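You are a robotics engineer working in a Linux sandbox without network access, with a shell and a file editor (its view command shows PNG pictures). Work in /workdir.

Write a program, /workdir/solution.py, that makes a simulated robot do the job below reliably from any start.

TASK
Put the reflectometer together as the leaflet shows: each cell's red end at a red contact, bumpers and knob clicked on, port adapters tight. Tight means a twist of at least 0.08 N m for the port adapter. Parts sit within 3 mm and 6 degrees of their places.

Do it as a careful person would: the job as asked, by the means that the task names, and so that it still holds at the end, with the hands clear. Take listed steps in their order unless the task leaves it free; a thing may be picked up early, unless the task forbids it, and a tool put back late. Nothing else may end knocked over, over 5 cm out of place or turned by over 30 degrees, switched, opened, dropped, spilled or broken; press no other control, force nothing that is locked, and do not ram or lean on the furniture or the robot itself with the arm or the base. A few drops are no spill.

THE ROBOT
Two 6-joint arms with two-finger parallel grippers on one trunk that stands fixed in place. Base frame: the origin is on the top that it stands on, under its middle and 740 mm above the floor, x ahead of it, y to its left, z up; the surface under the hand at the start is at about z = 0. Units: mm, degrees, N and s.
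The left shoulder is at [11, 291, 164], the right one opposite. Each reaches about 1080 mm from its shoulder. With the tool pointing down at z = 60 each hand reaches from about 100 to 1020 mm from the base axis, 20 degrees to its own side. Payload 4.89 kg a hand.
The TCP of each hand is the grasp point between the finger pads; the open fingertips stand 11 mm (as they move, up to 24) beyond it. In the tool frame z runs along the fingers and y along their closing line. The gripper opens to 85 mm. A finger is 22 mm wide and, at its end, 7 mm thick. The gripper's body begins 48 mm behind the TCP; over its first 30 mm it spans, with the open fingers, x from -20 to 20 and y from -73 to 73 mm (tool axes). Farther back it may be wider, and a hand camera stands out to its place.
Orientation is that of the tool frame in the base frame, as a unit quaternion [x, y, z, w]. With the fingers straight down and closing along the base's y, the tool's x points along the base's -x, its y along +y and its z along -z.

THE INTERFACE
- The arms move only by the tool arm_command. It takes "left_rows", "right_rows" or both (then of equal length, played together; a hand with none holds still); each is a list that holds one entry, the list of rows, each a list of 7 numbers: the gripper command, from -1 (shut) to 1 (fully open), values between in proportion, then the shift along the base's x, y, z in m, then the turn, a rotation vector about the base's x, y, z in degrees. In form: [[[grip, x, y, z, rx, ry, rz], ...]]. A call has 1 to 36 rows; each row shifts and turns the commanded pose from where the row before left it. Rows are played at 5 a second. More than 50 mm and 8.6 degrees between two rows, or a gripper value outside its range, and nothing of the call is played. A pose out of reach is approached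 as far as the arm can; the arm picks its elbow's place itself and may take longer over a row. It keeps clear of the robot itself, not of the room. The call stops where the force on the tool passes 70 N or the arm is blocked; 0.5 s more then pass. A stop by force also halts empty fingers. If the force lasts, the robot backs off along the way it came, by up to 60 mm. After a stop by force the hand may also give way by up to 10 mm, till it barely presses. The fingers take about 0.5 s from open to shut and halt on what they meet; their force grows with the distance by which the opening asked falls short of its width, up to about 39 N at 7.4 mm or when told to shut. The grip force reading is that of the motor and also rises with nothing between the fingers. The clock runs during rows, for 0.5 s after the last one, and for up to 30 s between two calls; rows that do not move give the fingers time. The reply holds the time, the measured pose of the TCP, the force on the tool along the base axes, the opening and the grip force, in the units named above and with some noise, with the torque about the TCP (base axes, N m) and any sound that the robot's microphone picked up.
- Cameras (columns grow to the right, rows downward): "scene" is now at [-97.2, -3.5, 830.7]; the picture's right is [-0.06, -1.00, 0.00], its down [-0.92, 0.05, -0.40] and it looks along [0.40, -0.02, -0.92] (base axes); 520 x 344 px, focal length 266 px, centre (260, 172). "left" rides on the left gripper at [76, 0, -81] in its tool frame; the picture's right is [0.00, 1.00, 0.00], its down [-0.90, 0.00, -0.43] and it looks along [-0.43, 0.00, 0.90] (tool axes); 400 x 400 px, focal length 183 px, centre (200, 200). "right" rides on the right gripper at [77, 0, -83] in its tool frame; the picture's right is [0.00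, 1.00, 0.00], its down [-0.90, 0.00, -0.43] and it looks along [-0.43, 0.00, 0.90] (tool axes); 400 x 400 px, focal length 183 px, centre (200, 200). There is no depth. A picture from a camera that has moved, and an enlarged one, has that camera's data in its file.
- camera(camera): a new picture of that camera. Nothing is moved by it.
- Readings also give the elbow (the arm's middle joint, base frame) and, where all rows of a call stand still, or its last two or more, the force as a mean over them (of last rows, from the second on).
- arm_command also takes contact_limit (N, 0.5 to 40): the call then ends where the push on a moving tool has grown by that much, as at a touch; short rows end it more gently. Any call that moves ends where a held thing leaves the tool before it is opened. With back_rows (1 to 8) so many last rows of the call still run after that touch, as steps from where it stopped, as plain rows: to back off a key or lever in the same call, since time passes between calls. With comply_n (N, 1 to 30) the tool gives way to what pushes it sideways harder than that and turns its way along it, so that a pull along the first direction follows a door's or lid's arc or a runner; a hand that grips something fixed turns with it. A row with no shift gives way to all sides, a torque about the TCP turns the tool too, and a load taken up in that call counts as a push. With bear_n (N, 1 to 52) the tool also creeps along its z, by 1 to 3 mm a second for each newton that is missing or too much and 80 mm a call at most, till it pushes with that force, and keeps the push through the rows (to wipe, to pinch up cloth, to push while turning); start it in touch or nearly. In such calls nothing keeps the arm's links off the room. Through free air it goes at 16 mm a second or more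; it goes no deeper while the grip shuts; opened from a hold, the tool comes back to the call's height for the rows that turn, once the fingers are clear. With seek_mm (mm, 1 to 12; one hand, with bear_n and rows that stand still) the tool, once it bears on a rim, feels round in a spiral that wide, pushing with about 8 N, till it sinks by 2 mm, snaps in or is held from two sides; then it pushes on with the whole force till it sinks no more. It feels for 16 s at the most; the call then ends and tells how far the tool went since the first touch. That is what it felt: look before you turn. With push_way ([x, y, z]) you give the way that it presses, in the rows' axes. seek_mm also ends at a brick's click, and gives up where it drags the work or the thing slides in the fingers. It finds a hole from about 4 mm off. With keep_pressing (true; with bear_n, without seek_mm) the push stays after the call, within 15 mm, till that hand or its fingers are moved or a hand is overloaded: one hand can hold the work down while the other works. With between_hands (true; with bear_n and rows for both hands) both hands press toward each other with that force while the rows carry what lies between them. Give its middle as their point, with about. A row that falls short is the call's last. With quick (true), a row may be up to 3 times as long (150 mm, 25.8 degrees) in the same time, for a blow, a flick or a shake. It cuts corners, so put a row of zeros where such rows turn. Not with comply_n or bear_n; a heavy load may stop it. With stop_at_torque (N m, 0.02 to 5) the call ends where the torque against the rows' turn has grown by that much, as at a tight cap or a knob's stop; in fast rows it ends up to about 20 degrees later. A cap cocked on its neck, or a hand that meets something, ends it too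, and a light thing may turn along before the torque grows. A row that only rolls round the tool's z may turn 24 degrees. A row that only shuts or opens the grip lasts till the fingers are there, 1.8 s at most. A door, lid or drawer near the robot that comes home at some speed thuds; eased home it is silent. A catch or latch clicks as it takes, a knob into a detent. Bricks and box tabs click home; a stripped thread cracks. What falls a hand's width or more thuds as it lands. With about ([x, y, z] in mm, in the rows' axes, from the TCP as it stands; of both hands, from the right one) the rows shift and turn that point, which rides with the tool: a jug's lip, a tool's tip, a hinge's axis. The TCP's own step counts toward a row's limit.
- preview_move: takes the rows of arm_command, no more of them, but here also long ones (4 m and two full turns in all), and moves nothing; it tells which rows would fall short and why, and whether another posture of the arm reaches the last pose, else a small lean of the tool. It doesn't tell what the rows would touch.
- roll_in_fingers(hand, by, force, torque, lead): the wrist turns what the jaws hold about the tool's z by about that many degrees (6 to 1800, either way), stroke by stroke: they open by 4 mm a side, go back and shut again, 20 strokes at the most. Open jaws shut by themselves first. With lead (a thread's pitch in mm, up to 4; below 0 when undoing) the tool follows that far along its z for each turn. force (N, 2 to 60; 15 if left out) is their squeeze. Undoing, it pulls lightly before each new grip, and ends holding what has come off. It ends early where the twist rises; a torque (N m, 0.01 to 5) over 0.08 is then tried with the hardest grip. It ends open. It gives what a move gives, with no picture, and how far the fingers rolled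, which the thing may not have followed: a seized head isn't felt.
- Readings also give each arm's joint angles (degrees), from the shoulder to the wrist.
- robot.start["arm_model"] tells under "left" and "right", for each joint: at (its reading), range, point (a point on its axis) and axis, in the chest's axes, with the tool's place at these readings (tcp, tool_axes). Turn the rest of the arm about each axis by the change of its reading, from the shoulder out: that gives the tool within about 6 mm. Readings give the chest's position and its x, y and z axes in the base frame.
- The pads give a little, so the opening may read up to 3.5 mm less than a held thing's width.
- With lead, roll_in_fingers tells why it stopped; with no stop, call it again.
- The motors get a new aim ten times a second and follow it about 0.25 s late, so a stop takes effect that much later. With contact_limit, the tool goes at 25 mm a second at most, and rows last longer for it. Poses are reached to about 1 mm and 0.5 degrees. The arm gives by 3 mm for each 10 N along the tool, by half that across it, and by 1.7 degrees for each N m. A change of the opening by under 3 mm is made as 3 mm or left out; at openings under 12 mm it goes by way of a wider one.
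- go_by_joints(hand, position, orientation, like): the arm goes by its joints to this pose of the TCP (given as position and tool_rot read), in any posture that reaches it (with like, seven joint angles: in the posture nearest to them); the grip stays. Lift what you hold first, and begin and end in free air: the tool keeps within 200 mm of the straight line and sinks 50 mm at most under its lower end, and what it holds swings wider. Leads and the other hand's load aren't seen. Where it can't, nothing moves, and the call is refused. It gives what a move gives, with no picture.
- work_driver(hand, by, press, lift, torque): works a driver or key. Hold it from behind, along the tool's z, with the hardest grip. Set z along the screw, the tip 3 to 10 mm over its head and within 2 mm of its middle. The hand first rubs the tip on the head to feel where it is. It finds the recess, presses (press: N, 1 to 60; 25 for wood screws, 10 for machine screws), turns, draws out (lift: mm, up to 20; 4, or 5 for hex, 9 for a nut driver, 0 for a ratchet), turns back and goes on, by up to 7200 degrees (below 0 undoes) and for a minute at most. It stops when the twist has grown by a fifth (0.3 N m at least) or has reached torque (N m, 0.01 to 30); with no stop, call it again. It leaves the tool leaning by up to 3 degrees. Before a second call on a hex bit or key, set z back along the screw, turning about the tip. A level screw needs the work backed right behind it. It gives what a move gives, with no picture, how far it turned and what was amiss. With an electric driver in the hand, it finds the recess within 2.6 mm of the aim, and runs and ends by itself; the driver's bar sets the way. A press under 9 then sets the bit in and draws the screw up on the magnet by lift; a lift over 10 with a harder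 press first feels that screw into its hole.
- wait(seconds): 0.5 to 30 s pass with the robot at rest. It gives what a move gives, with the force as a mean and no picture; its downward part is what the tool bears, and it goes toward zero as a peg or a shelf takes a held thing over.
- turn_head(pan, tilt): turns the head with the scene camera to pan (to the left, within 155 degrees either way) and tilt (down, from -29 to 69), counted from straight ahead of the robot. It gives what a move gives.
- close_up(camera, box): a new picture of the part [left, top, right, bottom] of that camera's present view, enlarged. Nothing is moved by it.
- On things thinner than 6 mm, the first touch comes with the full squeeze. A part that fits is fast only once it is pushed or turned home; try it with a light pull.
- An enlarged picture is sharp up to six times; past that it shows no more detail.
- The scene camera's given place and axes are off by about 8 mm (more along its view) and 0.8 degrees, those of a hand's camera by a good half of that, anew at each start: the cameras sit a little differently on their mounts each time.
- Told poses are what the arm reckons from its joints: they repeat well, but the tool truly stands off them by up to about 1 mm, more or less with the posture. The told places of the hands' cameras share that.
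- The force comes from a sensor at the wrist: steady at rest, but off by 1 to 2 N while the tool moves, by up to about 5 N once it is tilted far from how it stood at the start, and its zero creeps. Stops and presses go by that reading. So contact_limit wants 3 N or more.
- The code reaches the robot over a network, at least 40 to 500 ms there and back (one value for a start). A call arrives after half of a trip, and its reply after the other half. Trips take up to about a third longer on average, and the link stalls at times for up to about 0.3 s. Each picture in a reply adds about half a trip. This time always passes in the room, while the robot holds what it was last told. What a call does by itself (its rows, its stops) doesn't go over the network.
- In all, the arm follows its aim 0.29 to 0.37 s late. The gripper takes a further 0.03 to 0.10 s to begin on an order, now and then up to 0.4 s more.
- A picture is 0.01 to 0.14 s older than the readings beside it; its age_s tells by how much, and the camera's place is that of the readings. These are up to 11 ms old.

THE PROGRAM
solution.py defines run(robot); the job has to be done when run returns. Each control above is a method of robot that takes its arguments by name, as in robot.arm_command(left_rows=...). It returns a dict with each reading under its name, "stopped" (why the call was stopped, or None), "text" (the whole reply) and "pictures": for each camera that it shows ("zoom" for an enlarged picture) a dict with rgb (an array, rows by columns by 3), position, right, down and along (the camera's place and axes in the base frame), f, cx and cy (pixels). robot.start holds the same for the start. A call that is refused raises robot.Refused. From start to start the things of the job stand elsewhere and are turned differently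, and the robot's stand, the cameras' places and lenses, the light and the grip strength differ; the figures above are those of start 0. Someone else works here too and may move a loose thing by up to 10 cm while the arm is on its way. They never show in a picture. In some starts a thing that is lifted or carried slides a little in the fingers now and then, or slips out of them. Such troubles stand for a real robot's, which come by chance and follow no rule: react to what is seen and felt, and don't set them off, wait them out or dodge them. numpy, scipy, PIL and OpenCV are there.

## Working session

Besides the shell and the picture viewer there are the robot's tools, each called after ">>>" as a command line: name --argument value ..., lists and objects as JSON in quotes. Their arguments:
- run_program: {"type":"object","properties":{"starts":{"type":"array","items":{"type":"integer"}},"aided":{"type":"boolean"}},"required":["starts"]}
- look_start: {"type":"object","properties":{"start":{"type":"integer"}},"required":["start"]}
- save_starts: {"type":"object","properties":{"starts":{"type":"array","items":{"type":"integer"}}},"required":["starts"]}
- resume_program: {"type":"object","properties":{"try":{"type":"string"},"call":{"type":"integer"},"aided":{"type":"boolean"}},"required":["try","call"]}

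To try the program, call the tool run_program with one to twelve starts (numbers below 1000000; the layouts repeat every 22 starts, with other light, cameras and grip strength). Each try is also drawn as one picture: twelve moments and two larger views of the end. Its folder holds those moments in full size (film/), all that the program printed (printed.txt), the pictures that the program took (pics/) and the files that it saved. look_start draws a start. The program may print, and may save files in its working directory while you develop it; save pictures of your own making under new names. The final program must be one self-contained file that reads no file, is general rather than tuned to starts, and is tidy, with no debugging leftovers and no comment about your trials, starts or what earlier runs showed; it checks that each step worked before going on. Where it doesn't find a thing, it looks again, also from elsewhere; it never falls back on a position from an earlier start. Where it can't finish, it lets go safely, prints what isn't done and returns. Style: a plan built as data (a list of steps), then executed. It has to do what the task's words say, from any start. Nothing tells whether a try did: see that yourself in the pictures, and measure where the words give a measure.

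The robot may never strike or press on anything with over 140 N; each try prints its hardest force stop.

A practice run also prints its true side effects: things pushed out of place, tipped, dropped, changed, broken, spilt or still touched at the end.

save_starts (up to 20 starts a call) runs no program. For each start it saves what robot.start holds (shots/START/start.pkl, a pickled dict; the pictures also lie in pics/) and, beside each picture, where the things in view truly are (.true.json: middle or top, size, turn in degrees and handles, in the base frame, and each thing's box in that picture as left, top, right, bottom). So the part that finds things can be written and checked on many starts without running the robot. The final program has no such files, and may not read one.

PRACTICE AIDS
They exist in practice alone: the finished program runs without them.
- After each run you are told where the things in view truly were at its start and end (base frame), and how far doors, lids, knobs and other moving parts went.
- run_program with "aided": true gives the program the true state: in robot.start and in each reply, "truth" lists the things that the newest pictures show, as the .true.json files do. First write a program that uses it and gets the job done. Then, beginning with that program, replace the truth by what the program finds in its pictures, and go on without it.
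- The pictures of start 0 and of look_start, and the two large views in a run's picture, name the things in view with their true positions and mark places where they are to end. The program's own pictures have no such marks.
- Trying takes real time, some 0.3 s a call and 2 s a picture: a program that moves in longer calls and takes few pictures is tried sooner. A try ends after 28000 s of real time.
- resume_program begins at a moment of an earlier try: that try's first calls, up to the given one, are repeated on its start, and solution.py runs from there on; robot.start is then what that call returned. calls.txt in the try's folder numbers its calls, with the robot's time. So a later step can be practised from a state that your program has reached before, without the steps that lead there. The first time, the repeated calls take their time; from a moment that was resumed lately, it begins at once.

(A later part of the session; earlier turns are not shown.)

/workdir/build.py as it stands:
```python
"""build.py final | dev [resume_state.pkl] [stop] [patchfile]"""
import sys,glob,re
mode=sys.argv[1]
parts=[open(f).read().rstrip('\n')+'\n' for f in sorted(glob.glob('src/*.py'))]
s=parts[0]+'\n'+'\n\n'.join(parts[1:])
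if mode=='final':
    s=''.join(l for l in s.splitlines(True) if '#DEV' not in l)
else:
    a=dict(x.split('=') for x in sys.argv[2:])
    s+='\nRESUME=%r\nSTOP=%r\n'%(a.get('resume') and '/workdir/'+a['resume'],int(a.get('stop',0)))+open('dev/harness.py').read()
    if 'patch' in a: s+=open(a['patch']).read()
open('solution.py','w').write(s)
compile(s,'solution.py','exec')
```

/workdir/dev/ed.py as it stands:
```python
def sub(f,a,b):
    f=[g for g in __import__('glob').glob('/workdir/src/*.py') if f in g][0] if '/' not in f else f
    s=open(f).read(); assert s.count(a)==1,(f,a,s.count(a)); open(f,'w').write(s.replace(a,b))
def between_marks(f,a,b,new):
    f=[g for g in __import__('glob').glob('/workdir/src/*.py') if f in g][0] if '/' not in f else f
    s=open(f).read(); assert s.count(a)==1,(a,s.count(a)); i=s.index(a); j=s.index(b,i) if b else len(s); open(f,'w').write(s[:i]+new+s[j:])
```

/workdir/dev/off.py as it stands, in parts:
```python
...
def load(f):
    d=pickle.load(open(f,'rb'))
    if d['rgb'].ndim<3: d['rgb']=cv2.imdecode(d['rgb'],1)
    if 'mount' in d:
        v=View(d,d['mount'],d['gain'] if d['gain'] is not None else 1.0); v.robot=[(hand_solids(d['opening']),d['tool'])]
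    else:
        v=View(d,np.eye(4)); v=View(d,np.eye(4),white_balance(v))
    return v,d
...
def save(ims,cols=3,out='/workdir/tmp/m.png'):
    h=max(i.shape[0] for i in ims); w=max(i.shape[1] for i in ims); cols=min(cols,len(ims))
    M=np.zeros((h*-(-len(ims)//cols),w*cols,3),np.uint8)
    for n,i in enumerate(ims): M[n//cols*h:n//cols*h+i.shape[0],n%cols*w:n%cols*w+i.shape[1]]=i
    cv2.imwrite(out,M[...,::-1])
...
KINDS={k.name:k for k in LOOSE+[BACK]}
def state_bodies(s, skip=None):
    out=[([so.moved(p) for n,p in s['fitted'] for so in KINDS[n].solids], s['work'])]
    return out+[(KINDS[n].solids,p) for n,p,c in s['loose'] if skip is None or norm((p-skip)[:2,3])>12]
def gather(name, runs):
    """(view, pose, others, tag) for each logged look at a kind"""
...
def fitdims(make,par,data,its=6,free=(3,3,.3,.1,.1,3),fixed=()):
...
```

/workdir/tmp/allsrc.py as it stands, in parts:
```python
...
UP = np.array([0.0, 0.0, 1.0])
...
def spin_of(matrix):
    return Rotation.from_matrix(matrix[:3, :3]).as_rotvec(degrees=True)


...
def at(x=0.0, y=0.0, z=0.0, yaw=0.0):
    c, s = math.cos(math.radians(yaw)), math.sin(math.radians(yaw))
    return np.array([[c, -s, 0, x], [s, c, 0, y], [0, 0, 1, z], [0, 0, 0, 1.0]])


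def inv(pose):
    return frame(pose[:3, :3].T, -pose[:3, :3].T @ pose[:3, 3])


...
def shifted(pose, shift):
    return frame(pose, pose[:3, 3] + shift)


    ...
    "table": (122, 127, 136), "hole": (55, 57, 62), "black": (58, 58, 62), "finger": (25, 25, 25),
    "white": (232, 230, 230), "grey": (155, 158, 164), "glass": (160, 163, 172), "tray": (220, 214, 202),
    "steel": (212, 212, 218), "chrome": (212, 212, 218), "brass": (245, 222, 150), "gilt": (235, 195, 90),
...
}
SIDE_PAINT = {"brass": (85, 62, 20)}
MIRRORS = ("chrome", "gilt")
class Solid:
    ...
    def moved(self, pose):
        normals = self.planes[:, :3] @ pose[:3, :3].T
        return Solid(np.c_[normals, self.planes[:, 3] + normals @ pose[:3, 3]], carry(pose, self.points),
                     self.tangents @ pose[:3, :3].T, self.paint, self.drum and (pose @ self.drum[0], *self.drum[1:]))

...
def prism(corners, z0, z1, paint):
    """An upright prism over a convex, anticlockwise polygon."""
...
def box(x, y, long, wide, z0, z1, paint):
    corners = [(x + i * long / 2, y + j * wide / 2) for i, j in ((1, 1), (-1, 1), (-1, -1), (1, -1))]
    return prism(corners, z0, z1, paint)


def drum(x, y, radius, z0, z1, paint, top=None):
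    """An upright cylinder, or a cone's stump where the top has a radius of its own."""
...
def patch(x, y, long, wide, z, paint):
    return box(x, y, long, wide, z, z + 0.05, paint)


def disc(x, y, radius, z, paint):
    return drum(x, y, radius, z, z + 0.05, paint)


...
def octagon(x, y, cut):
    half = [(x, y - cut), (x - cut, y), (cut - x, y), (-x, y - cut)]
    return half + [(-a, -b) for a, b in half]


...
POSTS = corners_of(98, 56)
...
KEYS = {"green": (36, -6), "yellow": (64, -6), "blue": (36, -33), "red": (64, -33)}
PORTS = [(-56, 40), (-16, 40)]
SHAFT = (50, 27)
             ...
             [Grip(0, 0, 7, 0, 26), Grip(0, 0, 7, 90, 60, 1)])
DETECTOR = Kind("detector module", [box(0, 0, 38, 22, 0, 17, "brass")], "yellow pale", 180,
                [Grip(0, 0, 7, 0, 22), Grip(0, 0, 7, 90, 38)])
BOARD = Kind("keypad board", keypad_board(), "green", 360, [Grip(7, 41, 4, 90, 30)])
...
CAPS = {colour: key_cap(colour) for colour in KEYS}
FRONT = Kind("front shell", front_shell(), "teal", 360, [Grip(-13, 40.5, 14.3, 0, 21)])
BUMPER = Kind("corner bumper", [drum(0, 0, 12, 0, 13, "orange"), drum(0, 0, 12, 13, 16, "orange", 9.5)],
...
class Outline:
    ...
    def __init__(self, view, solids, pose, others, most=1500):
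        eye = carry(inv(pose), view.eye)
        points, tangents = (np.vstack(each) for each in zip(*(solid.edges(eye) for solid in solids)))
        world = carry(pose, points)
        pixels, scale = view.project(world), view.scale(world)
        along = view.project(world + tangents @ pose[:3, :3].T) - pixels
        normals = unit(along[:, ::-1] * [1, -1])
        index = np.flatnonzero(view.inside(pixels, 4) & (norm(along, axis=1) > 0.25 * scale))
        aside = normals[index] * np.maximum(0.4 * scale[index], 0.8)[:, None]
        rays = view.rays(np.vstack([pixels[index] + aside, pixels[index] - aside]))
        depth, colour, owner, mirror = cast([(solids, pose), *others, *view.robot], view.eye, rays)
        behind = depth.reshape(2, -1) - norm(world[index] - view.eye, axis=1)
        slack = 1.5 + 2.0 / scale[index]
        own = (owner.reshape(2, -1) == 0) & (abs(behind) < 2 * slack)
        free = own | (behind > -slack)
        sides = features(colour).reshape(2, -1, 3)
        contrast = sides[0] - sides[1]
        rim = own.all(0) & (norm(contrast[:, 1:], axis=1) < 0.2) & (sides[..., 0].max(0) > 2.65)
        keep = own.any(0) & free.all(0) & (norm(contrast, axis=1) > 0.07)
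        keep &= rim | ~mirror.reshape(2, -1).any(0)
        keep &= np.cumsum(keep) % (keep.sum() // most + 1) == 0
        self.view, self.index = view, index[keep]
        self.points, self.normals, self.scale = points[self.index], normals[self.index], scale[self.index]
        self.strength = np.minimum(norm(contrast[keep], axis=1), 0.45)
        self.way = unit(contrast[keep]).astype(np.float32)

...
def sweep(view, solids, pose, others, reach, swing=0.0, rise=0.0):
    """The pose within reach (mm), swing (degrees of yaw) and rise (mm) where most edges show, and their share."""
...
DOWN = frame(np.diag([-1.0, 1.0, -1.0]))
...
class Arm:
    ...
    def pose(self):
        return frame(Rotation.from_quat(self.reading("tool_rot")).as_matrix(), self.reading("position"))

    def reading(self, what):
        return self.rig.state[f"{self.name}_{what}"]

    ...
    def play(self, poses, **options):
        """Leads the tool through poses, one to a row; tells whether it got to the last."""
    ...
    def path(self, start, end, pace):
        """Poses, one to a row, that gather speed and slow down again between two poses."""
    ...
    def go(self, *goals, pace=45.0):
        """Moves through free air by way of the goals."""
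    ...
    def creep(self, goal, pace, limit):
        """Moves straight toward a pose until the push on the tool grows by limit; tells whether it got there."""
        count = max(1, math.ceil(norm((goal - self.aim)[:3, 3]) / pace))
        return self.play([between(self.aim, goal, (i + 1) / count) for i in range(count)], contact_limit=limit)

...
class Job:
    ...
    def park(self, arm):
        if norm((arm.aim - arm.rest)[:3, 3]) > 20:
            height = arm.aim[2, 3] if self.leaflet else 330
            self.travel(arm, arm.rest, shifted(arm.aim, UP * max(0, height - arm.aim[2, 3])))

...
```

View /workdir/tmp/m.png

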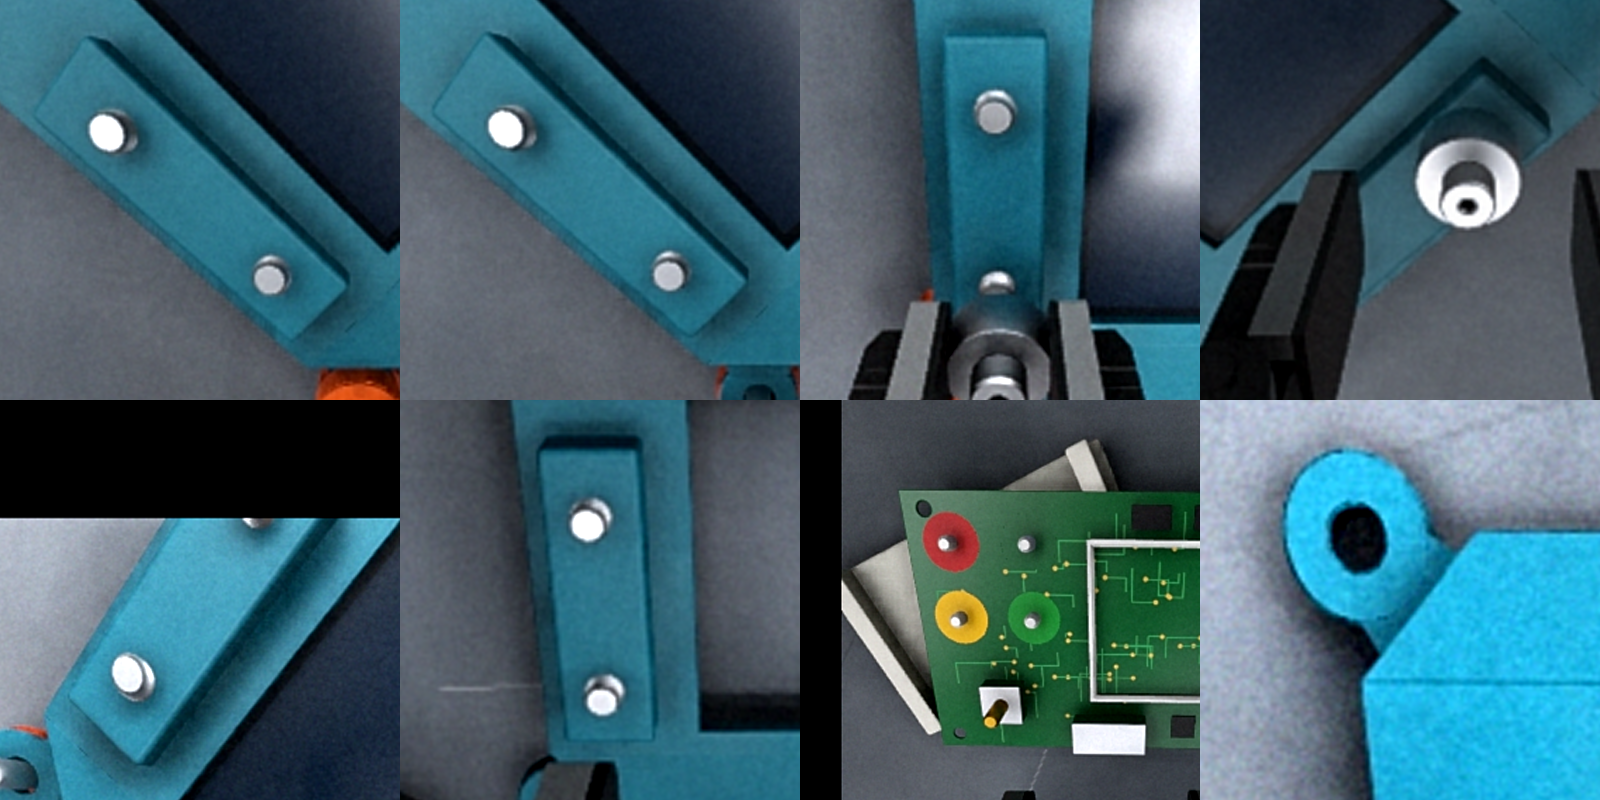

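```bash
cd /workdir; python3 - <<'E'
exec(open('dev/ed.py').read())
sub('30','''        rim = own.all(0) & (norm(contrast[:, 1:], axis=1) < 0.2) & (sides[..., 0].max(0) > 2.65)
''','''        crease = own.all(0) & (norm(contrast[:, 1:], axis=1) < 0.2)
        rim = crease & (sides[..., 0].max(0) > 2.65)
''')
sub('10','''"grey": (155, 158, 164),''','''"grey": (155, 158, 164), "knob": (180, 183, 192),''')
sub('10','''{"brass": (85, 62, 20)}''','''{"brass": (85, 62, 20), "knob": (128, 131, 138)}''')
E
cat > tmp/t6.py <<'E'
exec(open('/workdir/dev/off.py').read())
R=['013','015']
ims=[]
def mk(p,n):
    solids = [prism(octagon(p['X'], p['Y'], p['c']), 0, p['h'], "teal"), patch(p['wx'], p['wy'], p['wl'], p['ww'], p['h'], "hole"),
              disc(*SHAFT, p['rs'], p['h'], "hole"), box(-36, p['by'], p['bl'], p['bw'], p['h'], p['bh'], "teal")]
    for x, y in POSTS:
        solids += [drum(x, y, p['re'], 0, p['he'], "teal"), disc(x, y, p['rh'], p['he'], "hole"),box(0,0,10,p['br'],0,5.9,'teal').moved(at(x-6*np.sign(x),y-6*np.sign(y),0,45*np.sign(x*y)))]
    solids += [disc(x, y, p['rk'], p['h'], "hole") for x, y in KEYS.values()]
    return solids + [drum(x+p['px'], y+p['py'], p['rp'], p['bh'], p['hp'], "chrome") for x, y in PORTS]
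D=[d for d in gather('front',R)]; del D[1]
for n in (20,28,48,65,76,86,96,106):
    f='runs/015_start24/rec/%04d.pkl'%n
    if os.path.exists(f):
        v,d=load(f); s=d['state']; s['fitted']=[x for x in s['fitted'] if x[0]!='front shell']; s['work']=at(263.3,20.6,0,-79.1)
        D.append((v,s['work']@at(z=27),state_bodies(s)+([(KINDS[d['held']].solids,d['tool']@d['hold'])] if d['held'] else []),'',''))
par,i=fitdims(mk,dict(X=98,Y=56,c=18.5,h=13,wx=-32,wy=-4,wl=82,ww=50,rs=4.2,by=40,bl=64,bw=20,bh=23,re=10.8,he=6,rh=4,rk=8,px=0,py=0,rp=3.1,hp=28,br=14),D,fixed=('h',)); ims+=i[0:2]+i[5:6]
def mk(p,n):
    return [drum(0,0,p['r'],0,12.5,'knob'),drum(0,0,p['r'],12.5,14.5,'knob',p['rt'])]
D=gather('knob',R); D=[(D[0][0],at(450,-255.3),*D[0][2:])]
par,i=fitdims(mk,dict(r=11.7,rt=10.2),D); ims+=i
def mk(p,n):
    return [box(0, 0, p['L'], p['W'], 0, 11, "steel"), patch(0, 0, p['l'], p['w'], 11, "glass")]
par,i=fitdims(mk,dict(L=88,W=56,l=84,w=52),gather('display',R))
def mk(p,n):
    return [box(0, 0, p['L'], p['W'], 0, p['H'], "steel" if 'las' in n else 'brass')]
par,i=fitdims(mk,dict(L=60,W=26,H=17),gather('laser',['008_start24']))
par,i=fitdims(mk,dict(L=38,W=22,H=17),gather('detector',['008_start24']))
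v,d=load('runs/013_start24/rec/0005.pkl'); v2,_=load('runs/008_start24/rec/0118.pkl')
def mk(p,n):
    return [box(0, 0, p['L'], p['W'], 0, 4, "tray"), box(p['x'], 0, p['t'], p['w'], 4, 16, "tray"),box(-p['x'], 0, p['t'], p['w'], 4, 16, "tray")]
o=[(BOARD.solids,at(503.85,324.85,15.6,-144.3))]
par=dict(L=120,W=72,x=54,t=8,w=72)
p,s=sweep(v,mk(par,0),at(456,304,0,-120),o,6,3)
par,i=fitdims(mk,par,[(v,p,o,'',''),(v2,p,o,'','')],10); ims+=i
save(ims,3)
E
python3 tmp/t6.py; grep -h 'rest' -r shots/*/pics/*.true.json | head -3;  python3 - <<'E'
import json,glob,pickle
for f in glob.glob('/workdir/runs/007*/shots.pkl')+glob.glob('/workdir/runs/00[2-6]*/shots.pkl'):
    S=pickle.load(open(f,'rb'))
    print(f,type(S), list(S)[:3] if isinstance(S,dict) else list(S[0])[:20]); break
for s in (24,1,26):
    print(pickle.load(open(f'/workdir/runs/008_start{s}/state_01.pkl','rb'))['leaflet'][:2].round(3).tolist())
E
```

```text
support [0.82 0.75 0.8  0.66 0.8  0.83 0.79 0.74 0.75 0.7 ] dz [-0.27 -0.6  -0.02 -0.09 -0.05 -0.01  0.04  0.    0.07 -0.04]
X=97.85, Y=55.89, c=18.85, wx=-31.69, wy=-4.06, wl=81.61, ww=49.77, rs=4.44, by=39.84, bl=67.07?, bw=18.75?, bh=22.07?, re=10.84, he=5.70, rh=4.35, rk=8.14, px=0.05, py=-0.12, rp=3.09, hp=28.45, br=14.60?
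support [0.66] dz [-0.]
r=11.70?, rt=11.05
support [0.99 0.78 0.83] dz [ 0.02  0.13 -0.1 ]
L=88.09, W=56.26, l=83.90, w=51.93
support [1.   0.84 0.96] dz [-0.01 -0.02  0.02]
L=60.63?, W=26.35, H=16.00?
support [1.   0.91 0.98] dz [-0.05  0.04  0.01]
L=38.34, W=22.27, H=16.38
support [0.6  0.41] dz [ 0. -0.]
L=120.00?, W=72.33?, x=53.96?, t=7.63?, w=71.51?
/workdir/runs/007_start1/shots.pkl <class 'list'> ['position', 'right', 'down', 'along', 'f', 'cx', 'cy', 'age_s', 'rgb', 'tag', 'truth']
[[1.0, -0.029, 0.0, 507.333], [0.029, 1.0, 0.0, -9.0]]
[[1.0, -0.028, 0.0, 505.333], [0.028, 1.0, 0.0, 90.667]]
[[1.0, -0.021, 0.0, 508.333], [0.021, 1.0, 0.0, 72.333]]
```

View /workdir/tmp/m.png

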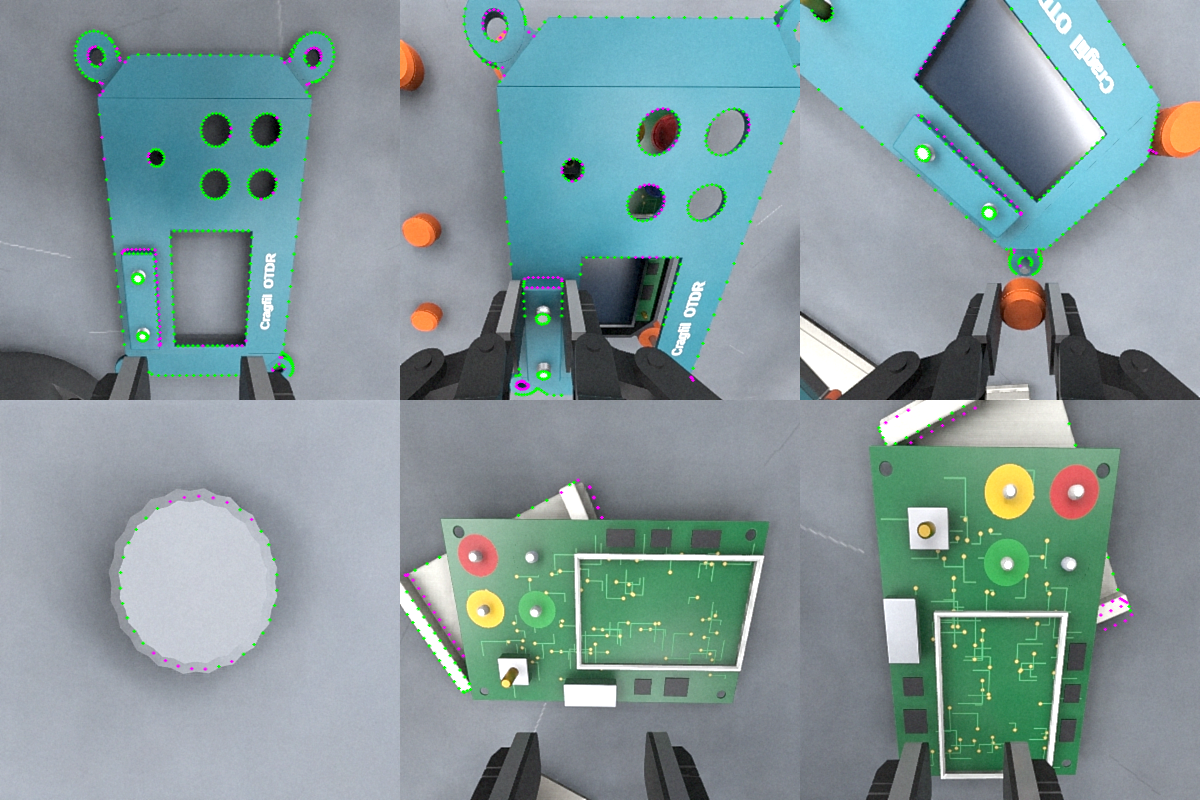

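```bash
cd /workdir; cat > tmp/p1.py <<'E'
def run(robot):
    job = Job(robot)
    arm = job.rig.arms[0]
    arm.go(shifted(arm.aim, UP*(330-arm.aim[2,3])))
    job.park(job.rig.arms[1])
    base = at(260, 20, 90, 30) @ DOWN
    arm.go(shifted(base, UP*200), base)
    rng = np.random.default_rng(0); out = []
    def log(tag):
        out.append((tag, arm.aim.copy(), arm.pose.copy(), arm.reading("joint angles")))
    for i in range(12):
        t = shifted(base, [*rng.uniform(-1, 1, 2), 0])
        arm.play([shifted(t, [4, -4, 8]), shifted(t, [4, -4, 8]), shifted(t, [2, -2, 8]), shifted(t, [0, 0, 6]), shifted(t, [0, 0, 3]), shifted(t, [0, 0, 1.5]), t]); log("A")
        for k in range(4):
            arm.creep(shifted(t, -UP * 2 * (k + 1)), 1, 4); log("d%d" % k)
    for axis in range(3):
        arm.play([base]); 
        for s in [1]*10+[-1]*10:
            arm.play([shifted(arm.aim, 0.25 * s * np.eye(3)[axis])]); log("s%d" % axis)
    pickle.dump(out, open("out.pkl", "wb"))
E
python3 build.py dev patch=tmp/p1.py
```

```text
(no output)
```

>>> resume_program --try "008_start24" --call 3

```text
start 24: the program ran to its end; ended at 172 s after 128 calls; force stops 0; side effects: none; picture: runs/016_start24/film.png
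truly, at the start (base frame, mm): back shell middle [263.0, 20.0, 22.0], turned -80.0 degrees; banded cell middle [284.0, -128.0, 9.0], turned -93.0 degrees; banded cell middle [175.0, -140.0, 9.0], turned 136.0 degrees; banded cell middle [299.0, -331.0, 9.0], turned 151.0 degrees; laser module middle [474.0, -372.0, 9.0], turned 102.0 degrees; detector module middle [328.0, -439.0, 9.0], turned 158.0 degrees; keypad board middle [503.0, 325.0, 29.0], turned -145.0 degrees; display module middle [370.0, -183.0, 6.0], turned 93.0 degrees; green key cap middle [394.0, -301.0, 10.0], turned 94.0 degrees; yellow key cap middle [453.0, -145.0, 10.0], turned 46.0 degrees; red key cap middle [463.0, -305.0, 10.0], turned -137.0 degrees; front shell middle [221.0, 282.0, 14.0], turned 1.0 degrees; jog knob middle [449.0, -255.0, 7.0], turned 106.0 degrees; port adapter middle [454.0, -193.0, 10.0], turned -93.0 degrees; port adapter middle [357.0, -352.0, 10.0], turned -116.0 degrees; corner bumper middle [395.0, 140.0, 8.0], turned -92.0 degrees
truly, at the end (base frame, mm): back shell middle [263.0, 20.0, 22.0], turned -80.0 degrees; banded cell middle [284.0, -128.0, 9.0], turned -93.0 degrees; banded cell middle [175.0, -140.0, 9.0], turned 136.0 degrees; banded cell middle [299.0, -331.0, 9.0], turned 151.0 degrees; detector module middle [328.0, -439.0, 9.0], turned 158.0 degrees; keypad board middle [503.0, 325.0, 29.0], turned -145.0 degrees; display module middle [370.0, -183.0, 6.0], turned 93.0 degrees; front shell middle [221.0, 282.0, 14.0], turned 1.0 degrees; jog knob middle [449.0, -255.0, 7.0], turned 106.0 degrees; corner bumper middle [395.0, 140.0, 8.0], turned -92.0 degrees; corner bumper middle [396.0, 51.0, 8.0], turned -102.0 degrees; corner bumper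 middle [473.0, 6.0, 8.0], turned -91.0 degrees; corner bumper middle [406.0, -54.0, 8.0], turned -17.0 degrees; cell rest middle [274.0, -214.0, 8.0], turned -96.0 degrees; leaflet middle [604.0, -10.0, 133.0], turned -90.0 degrees; board rest middle [456.0, 304.0, 8.0], turned -120.0 degrees
```

```bash
cd /workdir; python3 - <<'E'
exec(open('/workdir/dev/off.py').read())
o=pickle.load(open('runs/016_start24/out.pkl','rb'))
e=lambda x:(x[2]-x[1])[:3,3]
for i in range(12):
    print((o[5*i][1][:2,3]-[260,20]).round(1),' '.join('(%5.1f%5.1f%5.1f)'%tuple(e(x)) for x in o[5*i:5*i+5]), spin_of(o[5*i][2]@inv(o[5*i][1])))
for a in range(3):
    s=[x for x in o if x[0]=='s%d'%a]
    for k in range(3): print(a,'xyz'[k],' '.join('%5.1f'%(x[2][k,3]-[260,20,90][k]) for x in s))
E
```

```text
[ 0.3 -0.5] ( -0.5 -0.0 -0.1) ( -0.4 -0.0 -0.5) ( -0.3  0.2 -0.5) ( -0.3 -0.1 -0.6) ( -0.4  0.3 -0.4) [-0.03  0.11 -0.2 ]
[-0.9 -1. ] ( -0.5 -0.1 -0.3) ( -0.4 -0.3 -0.5) ( -0.1 -0.2 -0.7) (  0.0 -0.3 -0.7) ( -0.1 -0.1 -0.8) [-0.03  0.11 -0.2 ]
[0.6 0.8] ( -0.3  0.4 -0.4) ( -0.4  0.6 -0.2) ( -0.3  0.2 -0.2) ( -0.2  0.3 -0.5) ( -0.3  0.4 -0.6) [-0.03  0.11 -0.2 ]
[0.2 0.5] ( -0.8 -0.3 -0.5) ( -0.6 -0.2 -0.7) ( -0.5 -0.2 -0.5) ( -0.7 -0.2 -0.1) ( -0.6 -0.2 -0.3) [-0.03  0.11 -0.2 ]
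[0.1 0.9] ( -0.5 -0.3 -0.7) ( -0.4 -0.4 -0.5) ( -0.3 -0.4 -0.5) ( -0.2 -0.4 -0.7) ( -0.4 -0.2 -0.8) [-0.03  0.11 -0.2 ]
[ 0.6 -1. ] ( -0.8  0.2 -0.4) ( -0.7 -0.0 -0.3) ( -0.8 -0.1 -0.5) ( -0.8 -0.0 -0.6) ( -0.7  0.1 -0.7) [-0.03  0.11 -0.2 ]
[ 0.7 -0.9] ( -0.5  0.0 -0.8) ( -0.6  0.1 -0.4) ( -0.7 -0.1 -0.5) ( -0.8  0.2 -0.5) ( -0.7  0.1 -0.6) [-0.03  0.11 -0.2 ]
[ 0.5 -0.6] ( -0.6  0.2 -0.2) ( -0.5  0.0 -0.2) ( -0.8  0.3 -0.4) ( -0.7  0.2 -0.4) ( -0.6  0.0 -0.5) [-0.03  0.11 -0.2 ]
[0.7 0.1] ( -0.3 -0.3 -0.5) ( -0.3 -0.4 -0.8) ( -0.3 -0.4 -0.6) ( -0.4 -0.5 -0.9) ( -0.3 -0.3 -0.6) [-0.03  0.11 -0.2 ]
[-0.4 -0.2] ( -0.4 -0.1 -0.5) ( -0.5 -0.1 -0.9) ( -0.6 -0.1 -1.0) ( -0.4 -0.3 -0.6) ( -0.7 -0.3 -0.6) [-0.03  0.11 -0.2 ]
[-0.9 -0.8] ( -0.4  0.2 -0.6) ( -0.4  0.2 -0.5) ( -0.4  0.2 -0.6) ( -0.6  0.3 -0.7) ( -0.5  0.3 -0.5) [-0.03  0.11 -0.2 ]
[0.3 0.3] ( -0.3 -0.1 -0.5) ( -0.3  0.1 -0.5) ( -0.1  0.2 -0.7) ( -0.3  0.1 -0.7) ( -0.0  0.2 -1.0) [-0.03  0.11 -0.2 ]
0 x  -0.2  -0.2  -0.2  -0.2   1.0   0.9   0.9   0.9   1.7   1.7   1.8   1.8   0.7   0.7   0.7   0.7   0.7  -0.2  -0.2  -0.2
0 y  -0.5  -0.5  -0.5  -0.5   0.1   0.1   0.1   0.1   0.0   0.0   0.0   0.0   0.1   0.1   0.1   0.1   0.1   0.4   0.4   0.4
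0 z  -0.8  -0.8  -0.8  -0.8  -0.8  -0.7  -0.7  -0.7  -0.8  -0.9  -0.8  -0.9  -0.9  -0.9  -0.9  -0.9  -0.9  -0.9  -0.9  -0.9
1 x  -0.2  -0.2  -0.2  -0.2   0.1   0.0   0.0   0.0   0.0   0.0   0.0   0.0   0.0   0.0   0.0   0.0  -0.3  -0.3  -0.3  -0.3
1 y   0.4   0.4   0.4   0.4   1.4   1.4   1.4   1.4   1.4   1.4   1.4   1.4   1.4   1.4   1.4   1.4   0.2   0.2   0.2   0.2
1 z  -0.9  -0.9  -0.9  -0.9  -0.8  -0.9  -0.8  -0.8  -0.9  -0.8  -0.9  -0.8  -0.9  -0.8  -0.8  -0.9  -1.0  -1.0  -1.0  -1.0
2 x  -0.2  -0.2  -0.2  -0.2  -0.2  -0.3  -0.3  -0.3  -0.3  -0.3  -0.3  -0.3  -0.3  -0.3  -0.3  -0.2  -0.2  -0.2  -0.2  -0.2
2 y   0.4   0.4   0.4   0.4   0.4   0.3   0.3   0.3   0.3   0.3   0.3   0.3   0.3   0.3   0.3   0.4   0.4   0.4   0.4   0.4
2 z  -0.1  -0.1  -0.1  -0.1  -0.1   0.9   0.8   0.8   0.9   0.9   0.9   0.8   0.9   0.9   0.9   0.0   0.0   0.0   0.0   0.0
```

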